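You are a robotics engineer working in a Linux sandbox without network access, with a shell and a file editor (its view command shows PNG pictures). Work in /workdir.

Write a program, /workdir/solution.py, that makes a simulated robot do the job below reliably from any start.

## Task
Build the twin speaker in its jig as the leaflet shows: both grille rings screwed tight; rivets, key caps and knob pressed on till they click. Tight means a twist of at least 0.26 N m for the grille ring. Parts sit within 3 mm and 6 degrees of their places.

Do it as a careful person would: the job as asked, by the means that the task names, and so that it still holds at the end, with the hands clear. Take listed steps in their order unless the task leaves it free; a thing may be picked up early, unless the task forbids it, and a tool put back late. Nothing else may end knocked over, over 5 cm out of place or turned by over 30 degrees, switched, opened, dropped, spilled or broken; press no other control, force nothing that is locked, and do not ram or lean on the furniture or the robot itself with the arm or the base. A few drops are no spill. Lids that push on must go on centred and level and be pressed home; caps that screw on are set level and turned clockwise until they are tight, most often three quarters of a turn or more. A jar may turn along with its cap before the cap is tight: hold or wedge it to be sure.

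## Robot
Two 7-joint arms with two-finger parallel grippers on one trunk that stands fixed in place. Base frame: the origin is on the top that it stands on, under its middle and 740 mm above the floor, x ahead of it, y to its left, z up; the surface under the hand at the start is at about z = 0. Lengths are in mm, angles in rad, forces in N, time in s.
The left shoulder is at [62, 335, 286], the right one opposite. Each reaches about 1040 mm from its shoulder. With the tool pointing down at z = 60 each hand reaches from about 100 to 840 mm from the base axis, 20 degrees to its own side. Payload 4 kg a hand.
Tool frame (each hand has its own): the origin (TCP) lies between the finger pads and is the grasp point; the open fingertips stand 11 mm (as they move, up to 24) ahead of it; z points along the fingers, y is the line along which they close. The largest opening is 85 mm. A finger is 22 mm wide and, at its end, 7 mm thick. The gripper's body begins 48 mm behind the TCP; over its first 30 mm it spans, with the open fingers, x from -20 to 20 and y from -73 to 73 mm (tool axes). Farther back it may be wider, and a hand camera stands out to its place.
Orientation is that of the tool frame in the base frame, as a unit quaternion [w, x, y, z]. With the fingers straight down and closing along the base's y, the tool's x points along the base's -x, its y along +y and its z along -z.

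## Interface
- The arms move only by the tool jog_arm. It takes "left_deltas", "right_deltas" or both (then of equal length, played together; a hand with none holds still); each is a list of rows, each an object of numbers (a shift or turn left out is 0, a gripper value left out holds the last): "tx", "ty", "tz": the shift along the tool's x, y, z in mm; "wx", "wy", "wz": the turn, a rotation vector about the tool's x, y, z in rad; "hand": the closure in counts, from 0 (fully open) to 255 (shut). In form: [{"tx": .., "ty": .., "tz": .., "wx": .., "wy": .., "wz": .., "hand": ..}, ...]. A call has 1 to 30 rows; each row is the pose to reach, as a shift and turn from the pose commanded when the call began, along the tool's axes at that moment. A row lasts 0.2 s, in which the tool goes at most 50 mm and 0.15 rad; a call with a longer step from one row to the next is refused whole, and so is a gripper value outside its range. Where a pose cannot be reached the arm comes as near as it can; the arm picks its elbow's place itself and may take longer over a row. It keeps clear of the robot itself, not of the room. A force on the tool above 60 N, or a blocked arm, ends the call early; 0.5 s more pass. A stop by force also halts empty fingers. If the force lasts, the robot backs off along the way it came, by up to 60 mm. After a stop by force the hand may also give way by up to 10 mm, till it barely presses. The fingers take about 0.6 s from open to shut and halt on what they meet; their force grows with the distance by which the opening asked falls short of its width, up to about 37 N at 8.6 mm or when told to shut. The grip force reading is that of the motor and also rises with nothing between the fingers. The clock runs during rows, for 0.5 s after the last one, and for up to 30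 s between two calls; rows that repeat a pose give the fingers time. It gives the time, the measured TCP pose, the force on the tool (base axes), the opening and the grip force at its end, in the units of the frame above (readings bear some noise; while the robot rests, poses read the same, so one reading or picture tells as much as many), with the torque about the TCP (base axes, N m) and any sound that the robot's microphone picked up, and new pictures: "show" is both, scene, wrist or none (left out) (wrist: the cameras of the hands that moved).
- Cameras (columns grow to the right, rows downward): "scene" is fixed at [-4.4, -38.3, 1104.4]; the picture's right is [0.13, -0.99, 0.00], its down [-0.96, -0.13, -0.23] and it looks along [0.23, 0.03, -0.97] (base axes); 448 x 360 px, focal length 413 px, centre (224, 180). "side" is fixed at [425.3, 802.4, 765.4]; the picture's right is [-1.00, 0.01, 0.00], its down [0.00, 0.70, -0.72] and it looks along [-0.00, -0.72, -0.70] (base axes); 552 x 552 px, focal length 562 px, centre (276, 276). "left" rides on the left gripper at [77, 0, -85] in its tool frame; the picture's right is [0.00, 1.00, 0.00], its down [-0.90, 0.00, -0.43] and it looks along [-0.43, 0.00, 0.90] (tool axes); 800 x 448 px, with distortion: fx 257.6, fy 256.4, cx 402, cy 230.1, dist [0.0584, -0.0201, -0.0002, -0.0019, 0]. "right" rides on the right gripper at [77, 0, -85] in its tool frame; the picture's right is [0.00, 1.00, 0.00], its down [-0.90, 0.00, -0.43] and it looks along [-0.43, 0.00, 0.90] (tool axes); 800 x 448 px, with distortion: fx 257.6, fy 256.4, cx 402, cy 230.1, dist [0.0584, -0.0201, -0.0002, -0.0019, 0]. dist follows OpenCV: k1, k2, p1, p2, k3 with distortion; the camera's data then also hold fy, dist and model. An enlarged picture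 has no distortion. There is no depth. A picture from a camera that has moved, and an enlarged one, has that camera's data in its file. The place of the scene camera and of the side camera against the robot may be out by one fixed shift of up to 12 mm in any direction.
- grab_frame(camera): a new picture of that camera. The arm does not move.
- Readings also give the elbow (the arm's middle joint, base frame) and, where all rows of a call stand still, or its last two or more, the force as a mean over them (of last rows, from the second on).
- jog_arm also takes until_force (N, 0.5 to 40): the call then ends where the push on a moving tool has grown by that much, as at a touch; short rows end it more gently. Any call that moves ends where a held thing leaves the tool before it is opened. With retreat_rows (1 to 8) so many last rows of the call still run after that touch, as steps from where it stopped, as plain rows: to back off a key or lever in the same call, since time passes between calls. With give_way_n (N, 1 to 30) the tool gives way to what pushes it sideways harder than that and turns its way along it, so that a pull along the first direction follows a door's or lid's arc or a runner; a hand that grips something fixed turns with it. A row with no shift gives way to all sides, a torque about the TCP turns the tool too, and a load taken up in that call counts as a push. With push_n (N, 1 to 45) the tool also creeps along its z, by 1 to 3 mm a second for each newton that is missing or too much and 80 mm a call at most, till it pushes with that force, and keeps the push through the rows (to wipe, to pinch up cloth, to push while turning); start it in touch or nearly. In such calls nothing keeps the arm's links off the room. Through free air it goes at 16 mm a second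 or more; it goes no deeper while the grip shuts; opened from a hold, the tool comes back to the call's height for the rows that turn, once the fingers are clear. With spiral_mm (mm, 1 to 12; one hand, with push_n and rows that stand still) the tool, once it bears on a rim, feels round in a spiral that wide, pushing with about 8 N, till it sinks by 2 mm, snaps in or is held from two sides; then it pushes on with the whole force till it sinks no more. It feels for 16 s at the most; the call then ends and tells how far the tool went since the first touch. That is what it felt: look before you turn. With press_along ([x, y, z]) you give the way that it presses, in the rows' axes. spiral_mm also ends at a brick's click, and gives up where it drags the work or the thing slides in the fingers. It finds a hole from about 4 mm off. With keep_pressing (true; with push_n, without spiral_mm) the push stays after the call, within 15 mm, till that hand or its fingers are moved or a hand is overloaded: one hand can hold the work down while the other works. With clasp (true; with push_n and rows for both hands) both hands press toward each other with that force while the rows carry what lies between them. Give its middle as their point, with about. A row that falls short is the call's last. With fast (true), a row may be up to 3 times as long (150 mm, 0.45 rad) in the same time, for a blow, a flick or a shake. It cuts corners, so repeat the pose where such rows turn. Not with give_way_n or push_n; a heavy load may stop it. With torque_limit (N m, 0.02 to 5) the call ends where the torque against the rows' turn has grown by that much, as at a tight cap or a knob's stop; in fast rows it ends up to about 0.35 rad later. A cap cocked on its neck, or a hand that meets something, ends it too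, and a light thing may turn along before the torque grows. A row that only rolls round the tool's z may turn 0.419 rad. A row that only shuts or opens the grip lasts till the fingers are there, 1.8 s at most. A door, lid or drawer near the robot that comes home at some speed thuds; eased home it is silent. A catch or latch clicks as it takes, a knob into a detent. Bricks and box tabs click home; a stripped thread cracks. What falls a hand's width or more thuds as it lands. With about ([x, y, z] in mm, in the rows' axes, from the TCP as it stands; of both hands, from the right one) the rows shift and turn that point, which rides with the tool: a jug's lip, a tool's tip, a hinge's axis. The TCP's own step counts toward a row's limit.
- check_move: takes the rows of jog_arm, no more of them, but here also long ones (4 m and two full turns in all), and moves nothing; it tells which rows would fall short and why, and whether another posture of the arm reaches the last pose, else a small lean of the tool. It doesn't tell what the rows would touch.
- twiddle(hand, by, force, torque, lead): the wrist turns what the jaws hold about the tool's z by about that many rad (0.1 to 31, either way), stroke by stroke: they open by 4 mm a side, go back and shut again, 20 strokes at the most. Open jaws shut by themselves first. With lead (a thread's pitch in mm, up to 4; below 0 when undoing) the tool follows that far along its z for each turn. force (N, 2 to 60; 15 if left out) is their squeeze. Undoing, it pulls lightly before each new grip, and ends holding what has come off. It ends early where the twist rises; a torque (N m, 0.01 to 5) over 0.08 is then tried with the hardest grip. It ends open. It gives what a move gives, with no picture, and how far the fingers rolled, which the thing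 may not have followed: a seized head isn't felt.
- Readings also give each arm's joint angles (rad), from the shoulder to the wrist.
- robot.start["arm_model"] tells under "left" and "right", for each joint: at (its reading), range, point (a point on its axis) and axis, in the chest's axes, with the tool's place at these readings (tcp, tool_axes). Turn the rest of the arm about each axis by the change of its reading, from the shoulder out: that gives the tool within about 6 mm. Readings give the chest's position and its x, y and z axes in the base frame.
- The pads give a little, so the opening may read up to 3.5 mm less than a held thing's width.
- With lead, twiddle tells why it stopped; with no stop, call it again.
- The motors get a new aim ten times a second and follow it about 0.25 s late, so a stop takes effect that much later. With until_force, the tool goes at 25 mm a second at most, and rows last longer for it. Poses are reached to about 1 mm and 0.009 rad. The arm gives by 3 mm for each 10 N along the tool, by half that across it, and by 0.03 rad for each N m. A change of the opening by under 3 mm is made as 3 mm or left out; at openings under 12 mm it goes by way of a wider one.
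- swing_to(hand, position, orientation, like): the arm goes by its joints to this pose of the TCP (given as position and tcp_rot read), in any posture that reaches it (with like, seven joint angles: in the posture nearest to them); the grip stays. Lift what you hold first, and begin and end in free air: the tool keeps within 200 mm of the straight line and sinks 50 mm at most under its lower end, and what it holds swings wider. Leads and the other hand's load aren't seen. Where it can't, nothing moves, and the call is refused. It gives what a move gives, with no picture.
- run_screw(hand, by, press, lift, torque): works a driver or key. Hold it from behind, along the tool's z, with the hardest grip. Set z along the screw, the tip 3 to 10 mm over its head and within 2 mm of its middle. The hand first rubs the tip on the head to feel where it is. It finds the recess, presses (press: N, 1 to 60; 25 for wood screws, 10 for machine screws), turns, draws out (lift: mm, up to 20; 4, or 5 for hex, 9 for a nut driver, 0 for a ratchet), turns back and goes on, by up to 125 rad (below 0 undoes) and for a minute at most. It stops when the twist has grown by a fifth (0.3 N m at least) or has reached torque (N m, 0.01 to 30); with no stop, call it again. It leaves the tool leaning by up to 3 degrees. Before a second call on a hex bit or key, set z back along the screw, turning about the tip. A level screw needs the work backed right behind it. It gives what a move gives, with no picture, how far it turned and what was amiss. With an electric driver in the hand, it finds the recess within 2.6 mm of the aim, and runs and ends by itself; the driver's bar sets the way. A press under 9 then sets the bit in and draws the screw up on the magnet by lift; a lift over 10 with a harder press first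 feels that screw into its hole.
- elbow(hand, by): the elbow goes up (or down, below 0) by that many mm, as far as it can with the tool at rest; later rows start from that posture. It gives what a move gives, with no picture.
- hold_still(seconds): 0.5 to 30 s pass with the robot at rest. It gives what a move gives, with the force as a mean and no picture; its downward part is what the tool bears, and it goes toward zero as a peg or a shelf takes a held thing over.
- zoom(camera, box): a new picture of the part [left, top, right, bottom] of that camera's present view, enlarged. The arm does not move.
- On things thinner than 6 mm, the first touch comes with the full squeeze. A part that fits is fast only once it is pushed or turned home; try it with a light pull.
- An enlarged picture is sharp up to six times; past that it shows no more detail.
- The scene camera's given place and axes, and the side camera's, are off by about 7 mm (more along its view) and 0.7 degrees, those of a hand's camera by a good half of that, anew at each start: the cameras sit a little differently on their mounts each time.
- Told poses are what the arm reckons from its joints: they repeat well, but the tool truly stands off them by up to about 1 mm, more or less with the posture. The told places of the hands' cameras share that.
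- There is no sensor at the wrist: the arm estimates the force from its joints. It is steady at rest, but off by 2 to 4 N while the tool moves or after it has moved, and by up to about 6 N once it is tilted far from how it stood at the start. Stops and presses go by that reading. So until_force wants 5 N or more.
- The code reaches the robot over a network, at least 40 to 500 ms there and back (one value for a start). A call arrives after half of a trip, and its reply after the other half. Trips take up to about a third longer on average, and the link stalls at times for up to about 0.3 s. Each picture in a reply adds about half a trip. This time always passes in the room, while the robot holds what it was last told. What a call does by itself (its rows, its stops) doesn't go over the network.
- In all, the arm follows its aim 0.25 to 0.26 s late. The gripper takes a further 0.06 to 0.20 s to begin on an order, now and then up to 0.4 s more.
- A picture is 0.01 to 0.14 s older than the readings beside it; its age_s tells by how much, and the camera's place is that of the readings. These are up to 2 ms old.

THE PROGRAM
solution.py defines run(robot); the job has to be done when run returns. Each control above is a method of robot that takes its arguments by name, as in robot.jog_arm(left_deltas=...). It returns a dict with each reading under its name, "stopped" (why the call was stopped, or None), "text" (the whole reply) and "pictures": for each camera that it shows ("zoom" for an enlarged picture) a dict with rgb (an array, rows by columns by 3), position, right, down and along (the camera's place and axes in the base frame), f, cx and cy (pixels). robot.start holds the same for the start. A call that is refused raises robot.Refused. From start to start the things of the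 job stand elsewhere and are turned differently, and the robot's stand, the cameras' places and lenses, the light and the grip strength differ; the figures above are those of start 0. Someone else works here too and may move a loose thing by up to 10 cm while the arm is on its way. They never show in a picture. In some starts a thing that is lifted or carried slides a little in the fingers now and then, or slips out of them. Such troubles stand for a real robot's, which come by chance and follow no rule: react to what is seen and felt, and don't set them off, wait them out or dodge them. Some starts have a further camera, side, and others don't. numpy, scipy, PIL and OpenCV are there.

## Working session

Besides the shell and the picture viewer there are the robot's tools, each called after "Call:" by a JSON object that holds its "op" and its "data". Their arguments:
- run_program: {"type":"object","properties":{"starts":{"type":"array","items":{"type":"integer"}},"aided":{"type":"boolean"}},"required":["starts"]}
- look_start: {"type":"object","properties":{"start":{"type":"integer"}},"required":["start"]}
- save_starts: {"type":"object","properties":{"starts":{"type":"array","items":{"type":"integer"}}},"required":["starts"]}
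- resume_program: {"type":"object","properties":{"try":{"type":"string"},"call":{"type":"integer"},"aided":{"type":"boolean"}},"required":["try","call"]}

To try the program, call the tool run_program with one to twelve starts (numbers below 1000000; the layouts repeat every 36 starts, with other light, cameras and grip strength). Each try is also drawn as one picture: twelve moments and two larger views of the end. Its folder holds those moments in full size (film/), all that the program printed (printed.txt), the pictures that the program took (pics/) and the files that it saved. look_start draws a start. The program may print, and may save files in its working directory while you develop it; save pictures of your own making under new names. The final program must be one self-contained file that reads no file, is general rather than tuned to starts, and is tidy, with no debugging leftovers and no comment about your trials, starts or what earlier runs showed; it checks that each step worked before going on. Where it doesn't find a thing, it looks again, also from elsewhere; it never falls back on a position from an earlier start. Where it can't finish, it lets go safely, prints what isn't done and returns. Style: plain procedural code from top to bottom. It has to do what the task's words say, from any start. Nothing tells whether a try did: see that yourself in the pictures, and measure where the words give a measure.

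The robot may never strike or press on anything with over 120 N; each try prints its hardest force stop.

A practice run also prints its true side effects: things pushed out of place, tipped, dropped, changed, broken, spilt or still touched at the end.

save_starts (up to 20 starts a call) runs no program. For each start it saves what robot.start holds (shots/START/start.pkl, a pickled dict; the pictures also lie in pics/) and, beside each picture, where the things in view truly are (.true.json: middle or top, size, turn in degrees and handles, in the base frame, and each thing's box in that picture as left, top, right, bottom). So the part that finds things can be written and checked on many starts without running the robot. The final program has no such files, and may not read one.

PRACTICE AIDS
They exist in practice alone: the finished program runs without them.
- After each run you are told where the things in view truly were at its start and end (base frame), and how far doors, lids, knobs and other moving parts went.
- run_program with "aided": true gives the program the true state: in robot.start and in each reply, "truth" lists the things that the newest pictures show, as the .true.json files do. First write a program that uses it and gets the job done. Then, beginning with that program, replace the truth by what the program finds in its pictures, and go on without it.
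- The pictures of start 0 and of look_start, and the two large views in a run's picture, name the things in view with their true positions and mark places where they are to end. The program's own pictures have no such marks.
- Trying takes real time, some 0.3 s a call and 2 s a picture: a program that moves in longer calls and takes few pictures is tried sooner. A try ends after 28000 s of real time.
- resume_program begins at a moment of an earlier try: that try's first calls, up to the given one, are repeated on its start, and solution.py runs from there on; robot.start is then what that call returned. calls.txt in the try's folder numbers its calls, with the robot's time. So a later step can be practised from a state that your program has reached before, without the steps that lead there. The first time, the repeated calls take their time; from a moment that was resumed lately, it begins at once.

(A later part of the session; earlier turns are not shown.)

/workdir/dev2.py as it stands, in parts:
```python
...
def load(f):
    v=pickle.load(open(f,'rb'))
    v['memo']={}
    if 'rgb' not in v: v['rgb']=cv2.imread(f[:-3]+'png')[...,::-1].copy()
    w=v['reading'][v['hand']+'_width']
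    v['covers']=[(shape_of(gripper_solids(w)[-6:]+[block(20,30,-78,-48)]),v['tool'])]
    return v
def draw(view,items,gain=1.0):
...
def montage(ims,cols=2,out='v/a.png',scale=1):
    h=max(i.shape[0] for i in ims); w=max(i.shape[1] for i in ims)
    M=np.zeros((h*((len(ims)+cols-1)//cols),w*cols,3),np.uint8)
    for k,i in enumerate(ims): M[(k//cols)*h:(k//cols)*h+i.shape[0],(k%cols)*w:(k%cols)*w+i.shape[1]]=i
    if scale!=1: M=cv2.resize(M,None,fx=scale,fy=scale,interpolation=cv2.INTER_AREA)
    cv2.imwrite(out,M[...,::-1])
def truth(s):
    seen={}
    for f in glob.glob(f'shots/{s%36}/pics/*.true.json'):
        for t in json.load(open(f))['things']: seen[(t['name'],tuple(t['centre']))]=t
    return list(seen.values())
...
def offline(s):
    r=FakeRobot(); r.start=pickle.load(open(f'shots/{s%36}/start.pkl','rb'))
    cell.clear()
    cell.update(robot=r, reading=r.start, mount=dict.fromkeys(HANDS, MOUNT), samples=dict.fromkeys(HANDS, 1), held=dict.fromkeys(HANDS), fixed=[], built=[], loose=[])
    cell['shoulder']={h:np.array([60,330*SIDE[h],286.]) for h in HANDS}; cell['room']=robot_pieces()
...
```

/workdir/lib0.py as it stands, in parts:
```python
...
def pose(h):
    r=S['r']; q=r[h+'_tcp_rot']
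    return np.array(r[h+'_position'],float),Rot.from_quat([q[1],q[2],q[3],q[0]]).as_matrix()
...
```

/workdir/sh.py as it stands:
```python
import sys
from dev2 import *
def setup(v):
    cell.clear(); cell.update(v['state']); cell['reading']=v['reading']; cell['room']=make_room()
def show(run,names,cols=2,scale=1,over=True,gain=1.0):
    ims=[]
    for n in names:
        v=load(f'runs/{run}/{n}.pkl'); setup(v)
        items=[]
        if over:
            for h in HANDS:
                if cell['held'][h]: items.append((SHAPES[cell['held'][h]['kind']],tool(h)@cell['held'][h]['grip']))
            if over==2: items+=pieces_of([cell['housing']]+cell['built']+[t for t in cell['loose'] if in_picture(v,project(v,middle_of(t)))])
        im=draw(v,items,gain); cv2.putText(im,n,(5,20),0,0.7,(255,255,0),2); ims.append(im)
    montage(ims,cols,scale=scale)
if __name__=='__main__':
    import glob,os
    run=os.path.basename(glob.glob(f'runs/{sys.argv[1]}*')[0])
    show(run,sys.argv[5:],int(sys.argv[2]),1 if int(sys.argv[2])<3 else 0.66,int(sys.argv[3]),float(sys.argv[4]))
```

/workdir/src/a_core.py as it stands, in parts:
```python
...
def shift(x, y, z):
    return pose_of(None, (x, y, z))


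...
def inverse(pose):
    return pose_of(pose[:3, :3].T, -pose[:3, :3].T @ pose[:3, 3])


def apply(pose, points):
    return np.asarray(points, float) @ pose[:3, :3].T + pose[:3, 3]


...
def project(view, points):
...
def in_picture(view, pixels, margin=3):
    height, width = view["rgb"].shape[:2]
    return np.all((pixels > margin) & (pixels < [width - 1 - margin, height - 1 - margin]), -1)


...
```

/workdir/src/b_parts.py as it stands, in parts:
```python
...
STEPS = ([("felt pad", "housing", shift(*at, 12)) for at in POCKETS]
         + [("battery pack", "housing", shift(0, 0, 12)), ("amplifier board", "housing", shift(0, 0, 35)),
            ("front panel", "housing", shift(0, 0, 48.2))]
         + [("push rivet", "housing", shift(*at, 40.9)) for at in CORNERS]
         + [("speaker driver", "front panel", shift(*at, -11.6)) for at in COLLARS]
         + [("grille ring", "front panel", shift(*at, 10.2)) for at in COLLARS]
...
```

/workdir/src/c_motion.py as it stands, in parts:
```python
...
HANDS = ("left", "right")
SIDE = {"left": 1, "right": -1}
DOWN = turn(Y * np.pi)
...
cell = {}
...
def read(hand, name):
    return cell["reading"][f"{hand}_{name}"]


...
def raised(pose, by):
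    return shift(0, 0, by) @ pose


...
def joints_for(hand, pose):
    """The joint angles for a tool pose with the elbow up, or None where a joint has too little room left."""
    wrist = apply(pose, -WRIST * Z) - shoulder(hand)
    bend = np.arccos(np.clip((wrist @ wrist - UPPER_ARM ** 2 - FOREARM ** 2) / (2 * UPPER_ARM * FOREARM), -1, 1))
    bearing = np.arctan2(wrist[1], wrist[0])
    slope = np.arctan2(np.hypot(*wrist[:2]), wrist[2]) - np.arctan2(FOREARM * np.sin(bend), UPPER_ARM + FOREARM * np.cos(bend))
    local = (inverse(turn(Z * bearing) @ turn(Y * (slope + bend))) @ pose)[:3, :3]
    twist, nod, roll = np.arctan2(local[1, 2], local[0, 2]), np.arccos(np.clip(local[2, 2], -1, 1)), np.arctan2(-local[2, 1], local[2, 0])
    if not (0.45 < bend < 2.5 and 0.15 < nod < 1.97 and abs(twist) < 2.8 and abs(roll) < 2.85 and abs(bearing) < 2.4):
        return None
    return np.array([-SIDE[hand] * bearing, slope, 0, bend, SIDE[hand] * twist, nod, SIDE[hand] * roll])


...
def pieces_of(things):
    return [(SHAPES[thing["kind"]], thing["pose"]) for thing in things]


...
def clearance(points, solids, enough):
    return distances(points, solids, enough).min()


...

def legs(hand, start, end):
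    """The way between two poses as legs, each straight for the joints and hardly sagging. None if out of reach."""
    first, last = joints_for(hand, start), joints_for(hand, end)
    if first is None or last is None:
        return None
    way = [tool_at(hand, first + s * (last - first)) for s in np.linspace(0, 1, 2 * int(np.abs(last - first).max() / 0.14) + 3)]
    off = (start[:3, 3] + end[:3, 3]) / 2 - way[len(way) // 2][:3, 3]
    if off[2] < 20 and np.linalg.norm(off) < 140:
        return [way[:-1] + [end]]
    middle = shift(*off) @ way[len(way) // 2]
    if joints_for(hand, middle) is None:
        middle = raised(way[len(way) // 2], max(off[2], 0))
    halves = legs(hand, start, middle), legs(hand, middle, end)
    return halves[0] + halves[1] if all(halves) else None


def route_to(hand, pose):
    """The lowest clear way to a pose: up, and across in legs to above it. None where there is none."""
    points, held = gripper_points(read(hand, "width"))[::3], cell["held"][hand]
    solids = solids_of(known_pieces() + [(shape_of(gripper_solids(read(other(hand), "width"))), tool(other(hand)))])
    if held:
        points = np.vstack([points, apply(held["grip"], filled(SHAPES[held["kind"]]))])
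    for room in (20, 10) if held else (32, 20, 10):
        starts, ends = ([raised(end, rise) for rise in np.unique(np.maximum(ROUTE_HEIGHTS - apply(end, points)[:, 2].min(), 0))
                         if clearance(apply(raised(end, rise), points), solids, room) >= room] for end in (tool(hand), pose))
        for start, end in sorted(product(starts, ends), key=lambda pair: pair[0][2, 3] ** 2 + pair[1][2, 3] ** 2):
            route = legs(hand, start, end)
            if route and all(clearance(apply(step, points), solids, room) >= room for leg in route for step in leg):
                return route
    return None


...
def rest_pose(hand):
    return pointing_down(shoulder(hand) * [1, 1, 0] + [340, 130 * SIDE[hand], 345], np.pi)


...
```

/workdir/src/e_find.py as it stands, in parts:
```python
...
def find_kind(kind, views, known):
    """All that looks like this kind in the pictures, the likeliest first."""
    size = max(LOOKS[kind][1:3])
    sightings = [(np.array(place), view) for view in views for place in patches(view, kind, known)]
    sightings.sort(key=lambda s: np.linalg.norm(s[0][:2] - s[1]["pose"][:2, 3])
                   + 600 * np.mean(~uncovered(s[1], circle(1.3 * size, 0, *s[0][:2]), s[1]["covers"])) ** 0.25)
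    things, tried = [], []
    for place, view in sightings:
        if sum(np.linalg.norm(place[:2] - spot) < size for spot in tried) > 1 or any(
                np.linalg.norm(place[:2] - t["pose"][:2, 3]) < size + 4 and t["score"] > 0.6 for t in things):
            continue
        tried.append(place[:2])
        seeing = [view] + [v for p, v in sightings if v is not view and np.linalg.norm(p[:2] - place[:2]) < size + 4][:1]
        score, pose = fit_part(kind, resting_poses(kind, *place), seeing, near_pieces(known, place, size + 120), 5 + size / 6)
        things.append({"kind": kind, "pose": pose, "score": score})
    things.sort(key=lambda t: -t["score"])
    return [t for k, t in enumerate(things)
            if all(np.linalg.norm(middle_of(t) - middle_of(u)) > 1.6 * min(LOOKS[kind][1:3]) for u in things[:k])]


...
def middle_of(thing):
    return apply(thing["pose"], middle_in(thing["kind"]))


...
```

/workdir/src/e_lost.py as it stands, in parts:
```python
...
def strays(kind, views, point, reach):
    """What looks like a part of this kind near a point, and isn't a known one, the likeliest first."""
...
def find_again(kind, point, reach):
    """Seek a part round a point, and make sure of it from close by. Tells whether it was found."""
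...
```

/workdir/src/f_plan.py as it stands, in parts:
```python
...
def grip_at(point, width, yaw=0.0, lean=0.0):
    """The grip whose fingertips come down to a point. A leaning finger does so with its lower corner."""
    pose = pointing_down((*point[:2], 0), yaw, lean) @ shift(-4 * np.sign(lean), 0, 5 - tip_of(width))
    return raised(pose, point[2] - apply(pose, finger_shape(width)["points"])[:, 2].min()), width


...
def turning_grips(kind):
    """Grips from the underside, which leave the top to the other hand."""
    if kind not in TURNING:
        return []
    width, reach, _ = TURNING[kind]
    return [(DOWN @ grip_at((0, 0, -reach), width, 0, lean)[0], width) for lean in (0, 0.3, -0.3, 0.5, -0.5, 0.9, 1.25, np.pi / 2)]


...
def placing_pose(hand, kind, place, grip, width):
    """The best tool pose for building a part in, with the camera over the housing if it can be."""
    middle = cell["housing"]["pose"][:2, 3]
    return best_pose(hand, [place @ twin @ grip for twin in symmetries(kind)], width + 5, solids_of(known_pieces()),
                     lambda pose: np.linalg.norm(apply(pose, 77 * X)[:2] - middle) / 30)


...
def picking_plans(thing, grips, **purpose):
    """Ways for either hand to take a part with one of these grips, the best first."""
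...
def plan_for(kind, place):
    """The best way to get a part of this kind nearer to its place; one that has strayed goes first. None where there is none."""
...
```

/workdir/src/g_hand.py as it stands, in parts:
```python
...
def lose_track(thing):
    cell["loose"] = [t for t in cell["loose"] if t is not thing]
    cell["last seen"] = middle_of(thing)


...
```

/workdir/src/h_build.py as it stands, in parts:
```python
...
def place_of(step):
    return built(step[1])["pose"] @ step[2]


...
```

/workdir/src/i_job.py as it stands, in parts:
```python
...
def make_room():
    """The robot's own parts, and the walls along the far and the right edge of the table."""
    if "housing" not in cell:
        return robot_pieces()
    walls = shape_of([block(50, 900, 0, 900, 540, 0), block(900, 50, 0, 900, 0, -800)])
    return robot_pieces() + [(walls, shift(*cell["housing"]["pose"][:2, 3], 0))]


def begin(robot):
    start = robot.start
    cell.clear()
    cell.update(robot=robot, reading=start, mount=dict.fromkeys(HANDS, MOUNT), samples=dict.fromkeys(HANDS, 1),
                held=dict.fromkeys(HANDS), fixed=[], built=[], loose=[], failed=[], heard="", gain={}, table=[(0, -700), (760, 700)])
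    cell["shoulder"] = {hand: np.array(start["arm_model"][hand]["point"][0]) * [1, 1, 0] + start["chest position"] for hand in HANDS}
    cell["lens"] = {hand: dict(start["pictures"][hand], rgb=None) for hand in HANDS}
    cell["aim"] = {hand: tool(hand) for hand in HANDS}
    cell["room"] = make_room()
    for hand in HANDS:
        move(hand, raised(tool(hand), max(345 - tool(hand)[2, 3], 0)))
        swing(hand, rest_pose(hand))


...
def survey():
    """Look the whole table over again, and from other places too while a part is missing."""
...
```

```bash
def direct_plans(thing, place):
    """Ways to take a part that also suit its place, or that let the other hand take it over, the best first."""
    plans = picking_plans(thing, building_grips(thing["kind"]))
    for plan in plans:
        plan["cost"] += placing_pose(plan["hand"], thing["kind"], place, plan["grip"], plan["width"])[0]
    return best_first(plans) or picking_plans(thing, turning_grips(thing["kind"]), hand_over=True)


def free_places(kind, solids):
    """Poses on the table for a part, the roomiest and nearest to the housing first."""
    middle = cell["housing"]["pose"][:3, 3]
    spots = np.array([(x, y, 5.0) for x in range(200, 640, 25) for y in middle[1] + np.arange(-450, 451, 25)])
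    costs = np.hypot(spots[:, 0] - 400, spots[:, 1] - middle[1]) / 12 - distances(spots, solids, radius_of(kind) + 55)
    return [flat_pose(*spots[k, :2], 0, yaw) for k in np.argsort(costs)[:40] for yaw in np.arange(8) * np.pi / 4]


def places_for(hand, kind, grip, width, attitude):
    """The free places where this hand can set a part down with this grip, that way up."""
    solids, points = solids_of(known_pieces()), gripper_points(min(width + 12, 85))
    attitude = pose_of(attitude[:3, :3]) @ shift(*-middle_in(kind))
    resting = raised(attitude, -apply(attitude, SHAPES[kind]["points"])[:, 2].min())
    return (place @ resting for place in free_places(kind, solids) if pose_cost(hand, place @ resting @ grip, points, solids) < 9)


def standing_plan(thing, place):
    """A way to take a part, leaning if need be, and stand it where it can be built in from. None where there is none."""
    for leans in ((0,), (0.3, -0.3), (0.45, -0.45), (0.62, -0.62), (0.8,)) if thing["kind"] != "push rivet" else ():
        for plan in picking_plans(thing, moving_grips(thing["kind"], leans))[:3]:
            for spot in places_for(plan["hand"], thing["kind"], plan["grip"], plan["width"], np.eye(4)):
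                if direct_plans(dict(thing, pose=spot), place):
                    return dict(plan, spot=spot)
    return None


def freeing_plan(thing):
    """A way to get a part into the open, as it lies. None where there is none."""
    kind = thing["kind"]
    for plan in picking_plans(thing, moving_grips(kind, (0, 0.45, -0.45)) + turning_grips(kind) + last_grips(kind))[:6]:
        for spot in places_for(plan["hand"], kind, plan["grip"], plan["width"], thing["pose"]):
            return dict(plan, spot=spot)
    return None


def plan_for(kind, place):
    """The best way to get a part of this kind nearer to its place; one that has strayed goes first. None where there is none."""
    for strayed in (True, False):
        things = [thing for thing in cell["loose"] if thing["kind"] == kind and thing.get("strayed", False) == strayed]
        plans = chain(best_first(plan for thing in things for plan in direct_plans(thing, place)),
                      (standing_plan(thing, place) for thing in things), map(freeing_plan, things))
        for plan in filter(None, plans):
            return plan
    return None
EOF
sed -i 's/^from itertools import product/from itertools import chain, product/' src/a_core.py
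cat > src/g_hand.py <<'EOF'


# ---------------------------------------------------------------- taking and carrying

def lose_track(thing):
    cell["loose"] = [t for t in cell["loose"] if t is not thing]
    cell["last seen"] = middle_of(thing)


def holding(hand):
    """Whether the fingers still have their part. One that has slipped out is struck off."""
    held = cell["held"][hand]
    if held and (read(hand, "width") < held["read"] / 2 or read(hand, "finger_force") < 8):
        log('LOST', held['kind']); brief(hand)  #DBG
        lose_track({"kind": held["kind"], "pose": tool(hand) @ held["grip"]})
        cell["held"][hand] = None
    return cell["held"][hand] is not None


def grasp(hand, kind, pose, width):
    """Shut the fingers on a part that stands at this pose. Tells whether they met its width."""
    before, opening = read(hand, "width"), set_fingers(hand, 0)
    brief(hand)  #DBG
    if not (width / 3 if kind == "felt pad" else width - 4) < opening < width + 2.5:
        set_fingers(hand, before)
        return False
    grip = inverse(tool(hand)) @ pose
    cell["held"][hand] = {"kind": kind, "grip": grip, "first grip": grip, "width": width, "read": opening}
    return True


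def sight(plan):
    """Look at a part from two places, and end just over it. Tells whether it lies as planned."""
    hand, thing = plan["hand"], plan["thing"]
    kind, shape, before = thing["kind"], SHAPES[thing["kind"]], thing["pose"]
    points, solids = gripper_points(plan["opening"]), solids_of(known_pieces())
    vantages = [raised(before @ plan["grip"], 70 + LOOKS[kind][2] / 2) @ shift(-back, 0, 0) for back in (65, 35, 0)]
    vantage = next((v for v in vantages if joints_for(hand, v) is not None and clearance(apply(v, points), solids, 15) >= 15), vantages[-1])
    if not travel(hand, vantage):
        log('no way to vantage')  #DBG
        return False
    known = near_pieces(known_pieces(thing), middle_of(thing), LOOKS[kind][2] + 80)
    views = [look(hand, points_of(thing), 14, known)]
    starts = look_alikes(kind, before, 0.04) if standing(before) else [before]
    fits = [refine(shape, start, views, freedom_of(kind, before))
            for _, start in ranked(shape, starts, views, 3 if "strayed" in thing else 8, 0.6)[:4]]
    pose, found = max(fits, key=lambda fit: fit[1])
    keep(f'take{len(cell["built"])}a', views[0]); log('look1', kind, round(found, 2), pose[:3, 3] - before[:3, 3], round(float(np.linalg.norm(rotvec(inverse(before) @ pose))), 2))  #DBG
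    if found < (0.5 if thing.get("strayed") else 0.68):
        lose_track(thing)
        return False
    thing["pose"] = pose
    if np.linalg.norm(rotvec(inverse(before) @ pose)) > 0.6:
        return False
    if move(hand, backed_off(pose @ plan["grip"], 35 + 20 * (not standing(before))), until_force=14)["stopped"]:
        return False
    views.append(look(hand, points_of(thing), 6, known))
    pose = refine(shape, pose, views, freedom_of(kind, before, 1.0), (8, 6, 4, 3, 2, 2))[0]
    found = refine(shape, pose, views[1:], [0.1] * 3 + [0] * 3, (2,))[1]
    keep(f'take{len(cell["built"])}b', views[1]); log('look2', kind, round(found, 2), pose[:3, 3] - thing['pose'][:3, 3], pose[:3, 3])  #DBG
    if found < 0.4:
        lose_track(thing)
        return False
    thing["pose"] = raised(pose, 0.4 * (before[2, 3] - pose[2, 3]))
    return True


def take(plan):
    """Close the fingers on a part and lift it. Tells whether they hold it."""
    hand, thing = plan["hand"], plan["thing"]
    set_fingers(hand, plan["opening"])
    if not (park(other(hand)) and sight(plan)):
        return False
    goal = thing["pose"] @ plan["grip"]
    move(hand, goal, pace=4, until_force=9)
    off = (inverse(tool(hand)) @ goal)[:3, 3]
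    if np.linalg.norm(off) > 3 or not grasp(hand, thing["kind"], goal @ shift(0, -off[1], 0) @ inverse(plan["grip"]), plan["width"]):
        log('no grasp', off)  #DBG
        move(hand, backed_off(goal, 45), pace=10)
        return False
    lose_track(thing)
    move(hand, raised(goal, 35), pace=10, until_force=25)
    return holding(hand)


def fit_held(hand):
    """See how the part sits in the fingers, where it may have slid or turned. Tells whether it is still held."""
    if not holding(hand):
        return False
    held = cell["held"][hand]
    tip = shift(0, 0, tip_of(held["width"]) - 4)
    shape = joined([(SHAPES[held["kind"]], inverse(tip) @ held["first grip"])])
    if held["kind"] == "felt pad":
        shape = shape_of([shape["points"] * [1, read(hand, "width") / held["width"], 1]])
    frame, last = tool(hand) @ tip, tool(hand) @ held["grip"] @ inverse(held["first grip"]) @ tip
    view = look(hand, apply(frame, shape["points"]), 8)
    keep(f'held{len(cell["built"])}', view)  #DBG
    yaws = (-0.04, 0, 0.04) if held["kind"] == "front panel" else (0,)
    stubby = held["kind"] in (*STEMS, "knob")
    freedom = [2, 0.5, 3, 0, 0, 0] if stubby else [3, 1, 3, 0.03, 0.1, 0.05]
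    starts = [nudged(frame, [*(-slide * frame[2, :3]), 0, nod, yaw]) for slide in (0, 2.5, 5)
              for nod in np.arange(-3, 4) * 0.06 if nod == 0 or not stubby for yaw in yaws]
    starts = [frame, last] + [pose for _, pose in ranked(shape, starts, [view], 3, 0.75, (frame[:3, 0], frame[:3, 1]))[:4]]
    pose, found = max((refine(shape, start, [view], freedom, (9, 6, 4, 3, 2, 2)) for start in starts), key=lambda fit: fit[1])
    log('held', round(found, 2), (inverse(frame) @ pose)[:3, 3], 1e3 * rotvec(inverse(frame) @ pose))  #DBG
    if found > 0.55:
        moved = inverse(frame) @ pose
        # A small part's distance from the camera shows poorly: along that line, keep near to how it was taken.
        ray, trust = unit(apply(inverse(frame), view["pose"][:3, 3])), np.array([2, 2, 0.45])
        along = -(trust * ray) @ moved[:3, 3] / (trust @ ray ** 2 + (min(LOOKS[held["kind"]][1:3]) / 15) ** 2)
        held["grip"] = tip @ shift(*(along * ray)) @ moved @ inverse(tip) @ held["first grip"]
    return holding(hand)


def let_go(hand, room):
    """Open the fingers by so much and lift them clear."""
    set_fingers(hand, min(cell["held"][hand]["width"] + room, 85))
    cell["held"][hand] = None
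    move(hand, backed_off(tool(hand), 40), pace=10)


def set_down(hand, spot):
    """Put the held part on the table. Tells whether it got there."""
    held = cell["held"][hand]
    if not (travel(hand, raised(spot @ inverse(held["grip"]), 25)) and fit_held(hand)):
        return False
    goal = spot @ inverse(held["grip"])
    if not move(hand, raised(goal, 6), pace=5, until_force=8)["stopped"]:
        move(hand, raised(goal, -4), pace=1, until_force=6)
    log('set down', spot[:3, 3], (inverse(goal) @ tool(hand))[:3, 3])  #DBG
    if not holding(hand):
        return False
    let_go(hand, 12)
    thing = {"kind": held["kind"], "pose": spot}
    cell["loose"].append(thing)
    if not standing(spot):
        lose_track(thing)
    return True


def hand_over(giver):
    """Turn a part over: the other hand takes it by its top. Tells whether that hand has it."""
    taker, held = other(giver), cell["held"][giver]
    kind, twins = held["kind"], symmetries(held["kind"])
    meet = shift(*cell["housing"]["pose"][:2, 3], 0) @ shift(140, 0, 125) @ turn(X * SIDE[giver] * np.pi / 2) @ shift(0, 0, -23)
    cost, pose = best_pose(giver, [meet @ twin @ inverse(held["grip"]) for twin in twins], held["width"], solids_of(known_pieces()),
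                           lambda pose: 20 * (pose[2, 2] - pose[2, 0]))
    if not (cost < np.inf and travel(giver, pose) and fit_held(giver)):
        return False
    part = tool(giver) @ held["grip"]
    grip, width = grip_at((0, 0, TURNING[kind][2]), GRIPS[kind][0][2])
    goal = max((part @ twin @ grip for twin in twins), key=lambda pose: pose[2, 0])
    set_fingers(taker, width + 12)
    if not (travel(taker, goal @ shift(0, 0, -50)) and holding(giver)):
        return False
    if not move(taker, goal, pace=3, until_force=8)["stopped"] and holding(giver) and grasp(taker, kind, part, width):
        set_fingers(giver, held["width"] + 18)
        cell["held"][giver] = None
    move(taker, goal @ shift(0, 0, -50), pace=10)
    return holding(taker) and park(giver)
EOF
python3 - <<'EOF'
def sub(f,a,b):
    s=open(f).read(); assert s.count(a)==1,(f,a,s.count(a)); open(f,'w').write(s.replace(a,b))
def cut(f,a,b,new):
    s=open(f).read(); i=s.index(a); j=s.index(b,i) if b else len(s); open(f,'w').write(s[:i]+new+s[j:])
f='/workdir/src/h_build.py'
sub(f,'AIMS = [(0, 0), (0, 0), (1.1, 0), (-1.1, 0), (0, 1.1), (0, -1.1), (2.2, 0), (-2.2, 0)]','AIMS = [(0, 0), (0, 0), (-1.1, 0), (1.1, 0), (0, 1.1), (0, -1.1), (-2.2, 0), (2.2, 0)]')
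cut(f,'def built(','def covering','''def built(kind):
    return next(thing for thing in [cell["housing"]] + cell["built"] if thing["kind"] == kind)


def place_of(step):
    return built(step[1])["pose"] @ step[2]


''')
cut(f,'def locate(',None,'''def locate(hand, base, near):
    """See afresh, from the hand's present place, where the thing stands that a part goes on. All that is built goes with it."""
    view = look(hand, [near, apply(tool(hand), [60, 0, 40])], 45, covering(hand, base))
    keep(f'base{len(cell["built"])}', view)  #DBG
    pose, found = refine(SHAPES[base["kind"]], base["pose"], [view], [1, 1, 0.7, 0, 0, 0.006], (7, 5, 4, 3, 2, 2), 1200)
    log('locate', base['kind'], round(found, 2), (inverse(base['pose']) @ pose)[:3, 3], round(1e3 * rotvec(inverse(base['pose']) @ pose)[2], 1), pose[:3, 3])  #DBG
    if found > 0.55:
        change = pose @ inverse(base["pose"])
        for thing in [cell["housing"]] + cell["built"]:
            thing["pose"] = change @ thing["pose"]


def lower(hand, step, twin, height):
    """Bring the part down on its place. While it lands too high, lift it, look again and try beside that."""
    cell["heard"] = ""
    for aim in AIMS:
        if not fit_held(hand):
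            return False
        locate(hand, built(step[1]), place_of(step)[:3, 3])
        goal = place_of(step) @ twin @ inverse(cell["held"][hand]["grip"]) @ shift(*aim, 0)
        if not move(hand, raised(goal, height - 9), pace=5, until_force=9)["stopped"]:
            move(hand, raised(goal, -6), pace=1.2, until_force=6)
        log('touch', step[0], aim, (inverse(goal) @ tool(hand))[:3, 3], 1e3 * rotvec(inverse(goal) @ tool(hand))); brief(hand)  #DBG
        if not holding(hand):
            return False
        if tool(hand)[2, 3] - goal[2, 3] < 4 and (step[0] not in PUSH_FITS or press_home(hand)):
            return True
        move(hand, raised(tool(hand), goal[2, 3] + height - tool(hand)[2, 3]), pace=5)
    return False


def press_home(hand):
    """Push harder and harder till the part clicks."""
    for force in (12, 18, 24, 30):
        if "snap" in cell["heard"] or not holding(hand):
            break
        move(hand, cell["aim"][hand], rests=7, push_n=force)
        log('push', force); brief(hand)  #DBG
    return "snap" in cell["heard"]


def seated(hand, thing):
    """Whether a part that has been let go shows in its place, at a first look or at a second from higher up."""
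    shape = SHAPES[thing["kind"]]
    for rise in (0, 30):
        if rise:
            move(hand, raised(tool(hand), rise), rests=10)
        view = look(hand, points_of(thing), 12, covering(hand, thing))
        keep(f'seat{len(cell["built"])}', view)  #DBG
        pose, found = refine(shape, thing["pose"], [view], [1.5, 1.5, 1.2, 0.015, 0.015, 0.02 * bool(LOOKS[thing["kind"]][4])],
                             (12, 9, 6, 4, 3, 2, 2))
        off = np.linalg.norm(apply(pose, shape["points"]) - points_of(thing), axis=1).max()
        log('SEAT', thing['kind'], round(found, 2), round(off, 2), (inverse(thing['pose']) @ pose)[:3, 3], 1e3 * rotvec(inverse(thing['pose']) @ pose))  #DBG
        if found > 0.6 and off < 3.3:
            return True
    return False


def twist(hand, ring, by):
    """Turn a ring on its collar, stroke by stroke. Tells whether the twist rose to the tightening torque."""
    grip = building_grips("grille ring")[0][0]
    move(hand, flat_pose(*ring["pose"][:3, 3], yaw_of(tool(hand) @ inverse(grip))) @ grip, 70, pace=4, until_force=9)
    torque = {"torque": TIGHTENING_TORQUE} if by > 0 else {}
    reading = note(hand, cell["robot"].twiddle(hand=hand, by=by, force=40, lead=THREAD_PITCH * np.sign(by), **torque))
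    brief(hand)  #DBG
    set_fingers(hand, 70)
    move(hand, raised(tool(hand), 40), pace=10)
    return "rose to the torque" in reading["text"]


def tighten(hand, ring):
    """Screw a ring tight and see that it went down. One that didn't is undone again."""
    tight = any(twist(hand, ring, 14.0) for _ in range(3))
    ring["pose"] = raised(ring["pose"], -THREAD_DEPTH)
    if tight and seated(hand, ring):
        return True
    twist(hand, ring, -14.0)
    return False


def build_in(hand, step):
    """Put the held part in its place and make it fast. Tells whether it is."""
    kind, held = step[0], cell["held"][hand]
    cost, pose = placing_pose(hand, kind, place_of(step), inverse(held["grip"]), held["width"])
    twin = inverse(place_of(step)) @ pose @ held["grip"]
    height = {"speaker driver": 35, "grille ring": 28}.get(kind, 25)
    log('place', kind, hand, round(cost, 1))  #DBG
    if kind == "push rivet":
        # Go round the open collars, which a rivet could fall into.
        travel(hand, pose_of(pose[:3, :3], apply(cell["housing"]["pose"], [110, 165 * np.sign(step[2][1, 3]), 105])))
    if not (cost < np.inf and holding(hand) and travel(hand, raised(pose, height)) and lower(hand, step, twin, height)):
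        if holding(hand):
            cell["failed"].append(pose)
        return False
    let_go(hand, 6)
    thing = {"kind": kind, "pose": place_of(step)}
    if not (seated(hand, thing) or kind in PUSH_FITS) or kind == "grille ring" and not tighten(hand, thing):
        lose_track(thing)
        return False
    cell["built"].append(thing)
    return True
''')
f='/workdir/src/i_job.py'
sub(f,'held=dict.fromkeys(HANDS), fixed=[], built=[], loose=[], gain={}, table','held=dict.fromkeys(HANDS), fixed=[], built=[], loose=[], failed=[], heard="", gain={}, table')
cut(f,'def put_away',None,'''def seek(kind):
    """Find a part that is missing: round where it was last, all over the table, and on the speaker itself."""
    point = cell.pop("last seen", None)
    if point is not None and find_again(kind, point, 130):
        return
    before = [middle_of(thing) for thing in cell["loose"] if thing["kind"] == kind]
    survey()
    for thing in [t for t in cell["loose"] if t["kind"] == kind and all(np.linalg.norm(middle_of(t) - b) > 15 for b in before)]:
        lose_track(thing)
        if not find_again(kind, cell.pop("last seen"), 30):
            cell["loose"].append(thing)
    for y in (0, 110, -110):
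        if missing(kind):
            find_again(kind, apply(cell["housing"]["pose"], y * Y), 110)


def put_away(hand):
    """Put what the hand still holds on a free spot of the table, upright if it can be."""
    if holding(hand):
        held = cell["held"][hand]
        for attitude in (np.eye(4), DOWN @ held["grip"])[held["kind"] == "push rivet":]:
            for spot in islice(places_for(hand, held["kind"], inverse(held["grip"]), held["width"], attitude), 0, 40, 13):
                if set_down(hand, spot) or not holding(hand):
                    return


def attempt(plan, step):
    """Take the part, and either move it or build it in. Tells whether it is built in."""
    hand, goal = plan["hand"], plan["thing"]["pose"] @ plan["grip"]
    if not take(plan):
        cell["failed"].append(goal)
    elif "spot" in plan:
        set_down(hand, plan["spot"])
    elif "hand_over" in plan:
        return hand_over(hand) and build_in(other(hand), step)
    else:
        return build_in(hand, step)
    return False


def do_step(step):
    """Build one part in. After a mishap, find the part and begin the step again. Tells whether it is done."""
    kind, searches = step[0], 0
    cell["failed"] = []
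    for _ in range(14):
        if missing(kind):
            seek(kind)
        plan = plan_for(kind, place_of(step))
        log('PLAN', kind, plan and (plan['hand'], round(plan['cost'], 1), plan['grip'][:3, 2].round(2), plan['opening'], [k for k in ('spot', 'hand_over') if k in plan]))  #DBG
        if plan is None:
            searches += 1
            if searches > 2:
                break
            survey()
        elif attempt(plan, step):
            checkpoint(len(cell['built']))  #DBG
            return True
        for hand in HANDS:
            put_away(hand)
        if any(map(holding, HANDS)):
            break
    return False


def work_through():
    for step in STEPS[len(cell["built"]):]:
        if not do_step(step):
            return


def run(robot):
    robot = Counted(robot)  #DBG
    try:
        begin(robot)
        if get_bearings():
            checkpoint(0)  #DBG
            work_through()
    except robot.Refused as refusal:
        print("The robot refused a move:", refusal)
    for hand in HANDS:
        put_away(hand)
        park(hand)
    left = [step[0] for step in STEPS[len(cell["built"]):]]
    print("Not built in: " + ", ".join(left) if left else "The speaker is built.")
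    log('END', left)  #DBG
''')
sub('/workdir/src/a_core.py','import chain, product','import chain, islice, product')
EOF
grep -n "obstacles\|upright\|grips_on\|opening_for\|pieces_round" src/*.py; ./build.sh x0.py; python3 t10.py 4 17 6 | cut -c1-420
```

```text
src/i_job.py:90:    """Put what the hand still holds on a free spot of the table, upright if it can be."""
start 4 [array([68.96, 85.08, 97.96], dtype=float32), array([61.36, 78.16, 93.2 ], dtype=float32)]
  housinging 0.77(99) leaflet [248.   0.] 0.0 2.4 0.7  frontnel 0.91(1)  rackack 0.82(99)  amplifierard 0.96(0)  grilleing 0.95(2) 0.94(2)  batteryack 0.98(1)  speakerver 0.91(3) 0.88(2)  feltpad 0.93(1) 0.78(3)  redcap 0.91(2)  yellowcap 0.90(1)  knobnob 0.80(99) |0.56(99)  whitecap 0.90(2)  pushvet 0.79(1L) 0.66(4L) 0.64(0L) 0.57(2L) |0.36(99L) 0.19(99L)
  time 4.1
start 17 [array([ 87.56, 106.04, 125.56], dtype=float32), array([ 66.56,  87.04, 106.4 ], dtype=float32)]
  housinging 0.85(99) leaflet [264.  30.] 0.03 2.33 0.7  frontnel 0.94(1)  rackack 0.83(99)  amplifierard 0.92(2)  grilleing 0.99(1) 0.94(0)  batteryack 0.98(0)  speakerver 0.89(1) 0.88(1)  feltpad 0.88(1) 0.87(2)  redcap 1.00(1)  yellowcap 0.94(1)  knobnob 0.91(99) |0.50(99)  whitecap 0.68(1)  pushvet 0.83(1L) 0.71(1L) 0.70(0L) 0.62(1L) |0.52(99L) 0.33(99L)
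  time 4.1
start 6 [array([ 73.08,  88.96, 102.68], dtype=float32), array([64.28, 82.4 , 98.  ], dtype=float32)]
  housinging 0.80(99) leaflet [260.   0.] -0.06 2.35 0.8  frontnel 0.88(2)  rackack 0.82(99)  amplifierard 0.92(2)  grilleing 1.00(0) 0.95(1)  batteryack 0.94(2)  speakerver 0.93(0) 0.86(0)  feltpad 0.81(4) 0.69(1)  redcap 0.82(0)  yellowcap 0.78(1)  knobnob 0.93(99) |0.47(99)  whitecap 0.86(0)  pushvet 0.80(0L) 0.71(2L) 0.66(0L) 0.53(2L) |0.36(19L) 0.26(99L)
  time 4.2
```

```bash
cd /workdir; cat > t20.py <<'EOF'
from sh import *
ims=[]
for s,pt in ((36,(324,20,25)),(40,(323,300,25))):
    vs=[load(f) for f in sorted(glob.glob(f'runs/020_start{s}/r4_?.pkl'))]
    setup(vs[-1]); cell['loose']=[t for t in cell['loose'] if t['kind'] not in('front panel','push rivet')]
    pt=np.array(pt,float)
    vs=[v for v in vs if in_picture(v,project(v,pt),40)]
    vs=sorted(vs,key=lambda v:np.linalg.norm(v['pose'][:2,3]-pt[:2]))[:3]
    t=time.time(); r=strays('front panel',vs,pt,130); print(len(vs),time.time()-t, r[0]['pose'][:3,3])
    t=time.time(); r=strays('front panel',vs,middle_of(r[0]),24); print(time.time()-t, r[0]['pose'][:3,3])
    ims+=[draw(v,pieces_of(r[:1]),1.2) for v in vs[:2]]
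montage(ims,2,scale=.9)
EOF
python3 t20.py
```

```text
strays [([322.0, 41.0, 64.0], 0.12, 0.98), ([322.0, 41.0, 64.0], 0.12, 0.98), ([310.0, -10.0, 59.0], 0.03, 0.38)]
3 17.09959363937378 [321.2   41.07  57.98]
strays [([322.0, 41.0, 64.0], 0.12, 0.98), ([322.0, 41.0, 61.0], 0.13, 0.91)]
9.19252634048462 [321.2   41.05  57.94]
strays [([295.0, 280.0, 10.0], 0.04, 0.99), ([349.0, 239.0, 11.0], 0.04, 0.4), ([295.0, 280.0, 20.0], 0.11, 0.71), ([331.0, 183.0, 50.0], 0.45, 0.31)]
3 14.801085233688354 [295.18 279.37   3.92]
strays [([295.0, 280.0, 10.0], 0.04, 0.99)]
5.394861459732056 [295.18 279.37   3.92]
```

View /workdir/v/a.png

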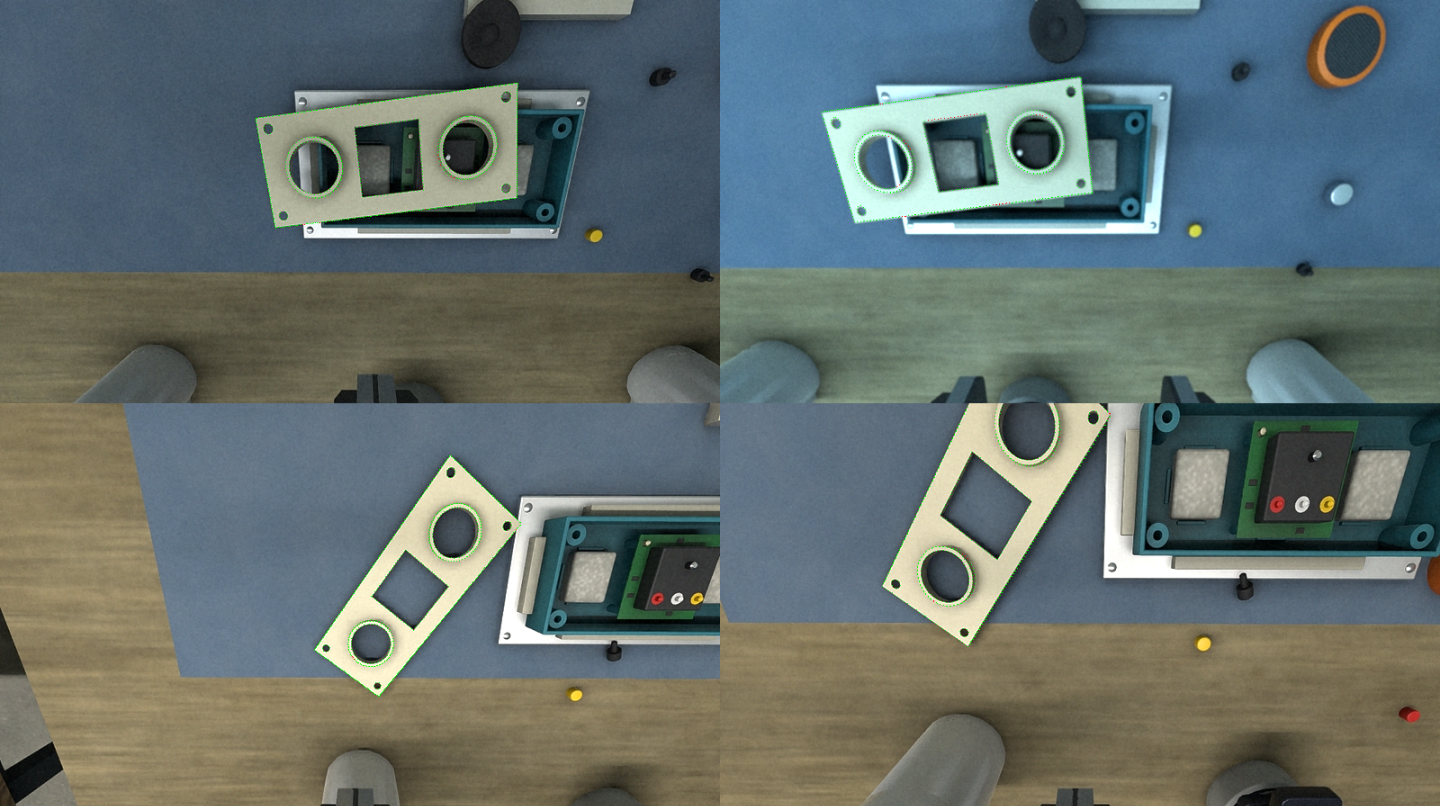

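```bash
cd /workdir; python3 - <<'EOF'
def sub(f,a,b):
    s=open(f).read(); assert s.count(a)==1,(f,a,s.count(a)); open(f,'w').write(s.replace(a,b))
f='src/e_find.py'
sub(f,'''    things.sort(key=lambda t: -t["score"])
''','''    things.sort(key=lambda t: 0.3 * sum(np.linalg.norm(middle_of(t)[:2] - spot) < size + 4 for spot in cell["in vain"]) - t["score"])
''')
f='src/e_lost.py'
sub(f,'''                return True
    return False''','''                return True
    cell["in vain"].append(point[:2])
    return False''')
f='src/i_job.py'
sub(f,'''    cell["lens"] =''','''    cell["in vain"] = []
    cell["lens"] =''')
sub(f,'''        if not find_again(kind, cell.pop("last seen"), 30):
            cell["loose"].append(thing)
''','''        find_again(kind, cell.pop("last seen"), 30)
''')
sub('dev2.py',"fixed=[], built=[], loose=[])","fixed=[], built=[], loose=[], failed=[]); cell['in vain']=[]")
sub('sh.py',"cell['room']=make_room()","cell['room']=make_room(); cell.setdefault('in vain',[]); cell.setdefault('failed',[])")
EOF
cat > t21.py <<'EOF'
from sh import *
def fake(hand,pose,w):
    q=Rotation.from_matrix(pose[:3,:3]).as_quat(); cell['reading'].update({hand+'_position':pose[:3,3],hand+'_tcp_rot':[q[3],*q[:3]],hand+'_width':w})
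for s in sys.argv[1:]:
    n,st=pickle.load(open(glob.glob(f'runs/{s}/cp_0.pkl')[0],'rb')); setup({'state':st,'reading':{}})
    if s.startswith('020'):
        for t in cell['loose']:
            if t['kind']=='push rivet': t['pose']=t['pose']@shift(0,0,23)@DOWN
    out=[]; t0=time.time()
    for step in STEPS:
        for k in range(3):
            for h in HANDS: fake(h,rest_pose(h),85)
            t1=time.time(); plan=plan_for(step[0],place_of(step)); dt=time.time()-t1
            if plan is None: out.append('NONE'); break
            h=plan['hand']; th=plan['thing']; lose_track(th)
            fake(h,raised(th['pose']@plan['grip'],35),plan['width']); cell['held'][h]={'kind':step[0],'grip':inverse(plan['grip'])}
            txt=f"{step[0].split()[-1][:3]}:{h[0]}{plan['cost']:.0f}"
            if 'spot' in plan: cell['loose'].append({'kind':step[0],'pose':plan['spot']}); cell['held'][h]=None; out.append(txt+'M'); continue
            if 'hand_over' not in plan:
                c,p=placing_pose(h,step[0],place_of(step),plan['grip'],plan['width'])
                t1=time.time(); r=route_to(h,raised(p,25)); dt2=time.time()-t1
                txt+=f"({r[0][0][2,3]:.0f}-{r[-1][-1][2,3]:.0f},{len(r)})" if r else '(NOROUTE)'
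                dt+=dt2
            cell['held'][h]=None; out.append(txt+(f' [{dt:.0f}s]' if dt>2 else '')); break
        cell['built'].append({'kind':step[0],'pose':place_of(step)})
    print(s,round(time.time()-t0),' '.join(out))
EOF
python3 t21.py 020_start36 020_start37 020_start38 020_start40 020_start41 020_start42
```

```text
020_start36 6 pad:r13(105-105,1) pad:l9M pad:r12(105-105,1) pac:l9M pac:r15(106-106,1) boa:l11(108-108,1) pan:l13(105-123,1) riv:r3 riv:r3 riv:r3 riv:r14 dri:l11(125-143,1) dri:r11(89-143,1) rin:r11(106-124,1) rin:r10(106-124,1) cap:r13(69-123,1) cap:l14(69-123,1) cap:l14(105-147,1) kno:r10M kno:l12(88-124,1)
020_start37 7 pad:l13M pad:l14(105-105,1) pad:l9M pad:l15(105-105,1) pac:l10M pac:l16(106-106,1) boa:l11(109-109,1) pan:l12(87-123,1) riv:r3 riv:l3 riv:r4 riv:r4 dri:l12(89-143,1) dri:r11(89-143,1) rin:l10(106-124,1) rin:r9(106-124,1) cap:l13(87-123,1) cap:r15(69-147,1) cap:r13(69-147,1) kno:r12(70-124,1)
020_start38 9 pad:l10M pad:l13(105-105,1) pad:l10M pad:r12(105-105,1) pac:r10M pac:r15(223-106,1) boa:l12(109-109,1) pan:l13(87-123,1) riv:r3 riv:r3 riv:l3 riv:r4 dri:l12(89-143,1) dri:r11(89-143,1) rin:l9(88-148,1) rin:l11(70-124,1) cap:l14(69-123,1) cap:r19(105-123,1) cap:r13(105-147,1) kno:l12(70-148,1)
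020_start40 8 pad:l13(105-105,1) pad:l16M pad:r13(105-105,1) pac:r15(353-106,1) boa:l11(109-109,1) pan:l13(87-123,1) riv:r4 riv:l4 riv:l6M riv:l4 NONE dri:r13(197-167,1) dri:r12(107-143,1) rin:l9(124-124,1) rin:r9(124-124,1) cap:l12(105-123,1) cap:r14(69-147,1) cap:r13(87-123,1) kno:r12(70-148,1)
020_start41 7 pad:l13(87-105,1) pad:l14(105-105,1) pac:l10M pac:l16(106-106,1) boa:l12(109-109,1) pan:l12(69-123,1) riv:l3 riv:l3 riv:l3 riv:l5 dri:l12(89-143,1) dri:r13(107-125,1) rin:l10(70-124,1) rin:r9(106-124,1) cap:l13(69-147,1) cap:r14(69-147,1) cap:r13(69-147,1) kno:r12(70-148,1)
020_start42 7 pad:l16M pad:l13(87-105,1) pad:l10M pad:r12(69-123,1) pac:l17(106-106,1) boa:l12(109-109,1) pan:l13(105-123,1) riv:r3 riv:r3 riv:l3 riv:r7 dri:l12(107-143,1) dri:r12(89-143,1) rin:l9(124-124,1) rin:r10(106-124,1) cap:l13(69-123,1) cap:r14(105-123,1) cap:r14(105-123,1) kno:r12(106-124,1)
```

```bash
cd /workdir; cat > t22.py <<'EOF'
from sh import *
n,st=pickle.load(open('runs/020_start40/cp_4.pkl','rb')); setup({'state':st,'reading':{}})
print(cell['housing']['pose'][:3,3], cell['shoulder'])
for t in cell['loose']:
    if t['kind']=='push rivet': t['pose']=t['pose']@shift(0,0,23)@DOWN
    if t['kind'] in('push rivet','rack'): print(t['kind'],middle_of(t),t['pose'][:3,2])
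cell['built'].append({'kind':'front panel','pose':place_of(STEPS[4])})
for t in cell['loose']:
    if t['kind']=='push rivet':
        print(middle_of(t),[(p['hand'],round(p['cost'],1),p['grip'][:3,2].round(2).tolist()) for p in picking_plans(t,turning_grips('push rivet'))[:3]])
n,st=pickle.load(open('runs/020_start40/cp_0.pkl','rb')); print([(t['kind'],middle_of(t).round()) for t in st['loose'] if t['kind'][0] in 'bs'])
EOF
python3 t22.py
```

```text
[309.68  39.54   0.34] {'left': array([ 59.9, 330. , 286. ]), 'right': array([  59.9, -330. ,  286. ])}
rack [450.5  -45.2    7.75] [0. 0. 1.]
push rivet [532.   159.08  11.5 ] [ 0.  0. -1.]
push rivet [393.08 -36.76   7.94] [-0.    1.   -0.05]
push rivet [ 452.08 -231.96   11.5 ] [ 0.  0. -1.]
push rivet [235.62  52.55  10.56] [-0.84 -0.43 -0.33]
[532.   159.08  11.5 ] [('left', np.float64(4.1), [-0.0, 0.0, 1.0]), ('right', np.float64(5.4), [-0.0, -0.0, 1.0]), ('left', np.float64(9.1), [-0.29, -0.08, 0.96])]
[393.08 -36.76   7.94] []
[ 452.08 -231.96   11.5 ] [('right', np.float64(3.7), [0.0, 0.0, 1.0]), ('left', np.float64(5.5), [0.0, 0.0, 1.0]), ('right', np.float64(8.9), [0.3, -0.0, 0.96])]
[235.62  52.55  10.56] []
[('battery pack', array([121., 153.,  10.])), ('speaker driver', array([ 344., -283.,   17.])), ('speaker driver', array([ 608., -310.,   17.]))]
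```

```bash
cd /workdir; python3 - <<'EOF'
def sub(f,a,b):
    s=open(f).read(); assert s.count(a)==1,(f,a,s.count(a)); open(f,'w').write(s.replace(a,b))
f='src/c_motion.py'
sub(f,'''        return None
    return np.array([-SIDE''','''        return None
    if -SIDE[hand] * bearing > 1.3 and np.hypot(*wrist[:2]) > 420:
        return None
    return np.array([-SIDE''')
sub(f,'''or None where a joint has too little room left."""''','''or None where a joint has too little room left
    or the arm would brush the camera post."""''')
sub(f,'def legs(hand, start, end):','def legs(hand, start, end, bulge):')
sub(f,'np.linalg.norm(off) < 140:','np.linalg.norm(off) < bulge:')
sub(f,'halves = legs(hand, start, middle), legs(hand, middle, end)','halves = legs(hand, start, middle, bulge), legs(hand, middle, end, bulge)')
sub(f,'''    if joints_for(hand, middle) is None:
        middle = raised(way[len(way) // 2], max(off[2], 0))
''','''    if joints_for(hand, middle) is None:
        middle = raised(way[len(way) // 2], max(off[2], 0))
''')
sub(f,'''            route = legs(hand, start, end)
            if route and all(clearance(apply(step, points), solids, room) >= room for leg in route for step in leg):
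                return route
''','''            for route in filter(None, (legs(hand, start, end, bulge) for bulge in (140, 25))):
                if all(clearance(apply(step, points), solids, room) >= room for leg in route for step in leg):
                    return route
''')
f='src/f_plan.py'
sub(f,'''    return [(DOWN @ grip_at((0, 0, -reach), width, 0, lean)[0], width) for lean in (0, 0.3, -0.3, 0.5, -0.5, 0.9, 1.25, np.pi / 2)]''',
'''    grips = [DOWN @ grip_at((0, 0, -reach), width, 0, lean)[0] for lean in (0, 0.3, -0.3, 0.5, -0.5, 0.9, 1.25, np.pi / 2)]
    return [(grip, width) for grip in grips + [grip @ shift(0, 0, -2.5) for grip in grips[-2:]]]''')
f='src/i_job.py'
sub(f,'''                break
            survey()
''','''                break
            cell["loose"] = [thing for thing in cell["loose"] if thing["kind"] != kind]
''')
EOF
python3 t21.py 020_start38 020_start40; python3 -c "
from dev2 import *
for s in (4,6,17,18,29): print([(t['centre'],t['size']) for t in truth(s) if 'rivet' in t['name']])" | cut -c1-250
```

```text
020_start38 9 pad:l10M pad:l13(105-105,1) pad:l10M pad:r12(105-105,1) pac:r10M pac:r15(223-106,1) boa:l12(109-109,1) pan:l13(87-123,1) riv:r3 riv:r3 riv:l3 riv:r4 dri:l12(89-143,1) dri:r11(89-143,1) rin:l9(88-148,1) rin:l11(70-124,1) cap:l14(69-123,1) cap:r19(105-123,1) cap:r13(105-147,1) kno:l12(70-148,1)
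020_start40 9 pad:l13(105-105,1) pad:l16M pad:r13(105-105,1) pac:r9M pac:r16(70-124,1) boa:l11(109-109,1) pan:l13(87-123,1) riv:r4 riv:l4 riv:l15 NONE dri:r13(143-143,2) dri:r12(89-143,2) rin:l9(124-124,1) rin:r9(124-124,1) cap:l9M cap:l12(105-123,1) cap:r14(69-147,1) cap:r13(87-123,1) kno:r12(70-148,1)
[([532.0, 159.0, 12.0], [14.0, 14.0, 23.0]), ([235.0, 53.0, 10.0], [14.0, 14.0, 23.0]), ([393.0, -37.0, 7.0], [14.0, 14.0, 23.0]), ([451.0, -232.0, 12.0], [14.0, 14.0, 23.0])]
[([224.0, 164.0, 7.0], [14.0, 14.0, 23.0]), ([619.0, -234.0, 12.0], [14.0, 14.0, 23.0]), ([420.0, 169.0, 12.0], [14.0, 14.0, 23.0]), ([486.0, -255.0, 12.0], [14.0, 14.0, 23.0])]
[([496.0, 14.0, 12.0], [14.0, 14.0, 23.0]), ([151.0, 98.0, 12.0], [14.0, 14.0, 23.0]), ([393.0, 228.0, 7.0], [14.0, 14.0, 23.0]), ([434.0, -140.0, 12.0], [14.0, 14.0, 23.0])]
[([509.0, -126.0, 12.0], [14.0, 14.0, 23.0]), ([292.0, 135.0, 9.0], [14.0, 14.0, 23.0]), ([525.0, 16.0, 12.0], [14.0, 14.0, 23.0]), ([511.0, -314.0, 12.0], [14.0, 14.0, 23.0])]
[([532.0, -82.0, 12.0], [14.0, 14.0, 23.0]), ([168.0, -9.0, 12.0], [14.0, 14.0, 23.0]), ([519.0, -279.0, 12.0], [14.0, 14.0, 23.0]), ([386.0, -105.0, 9.0], [14.0, 14.0, 23.0])]
```

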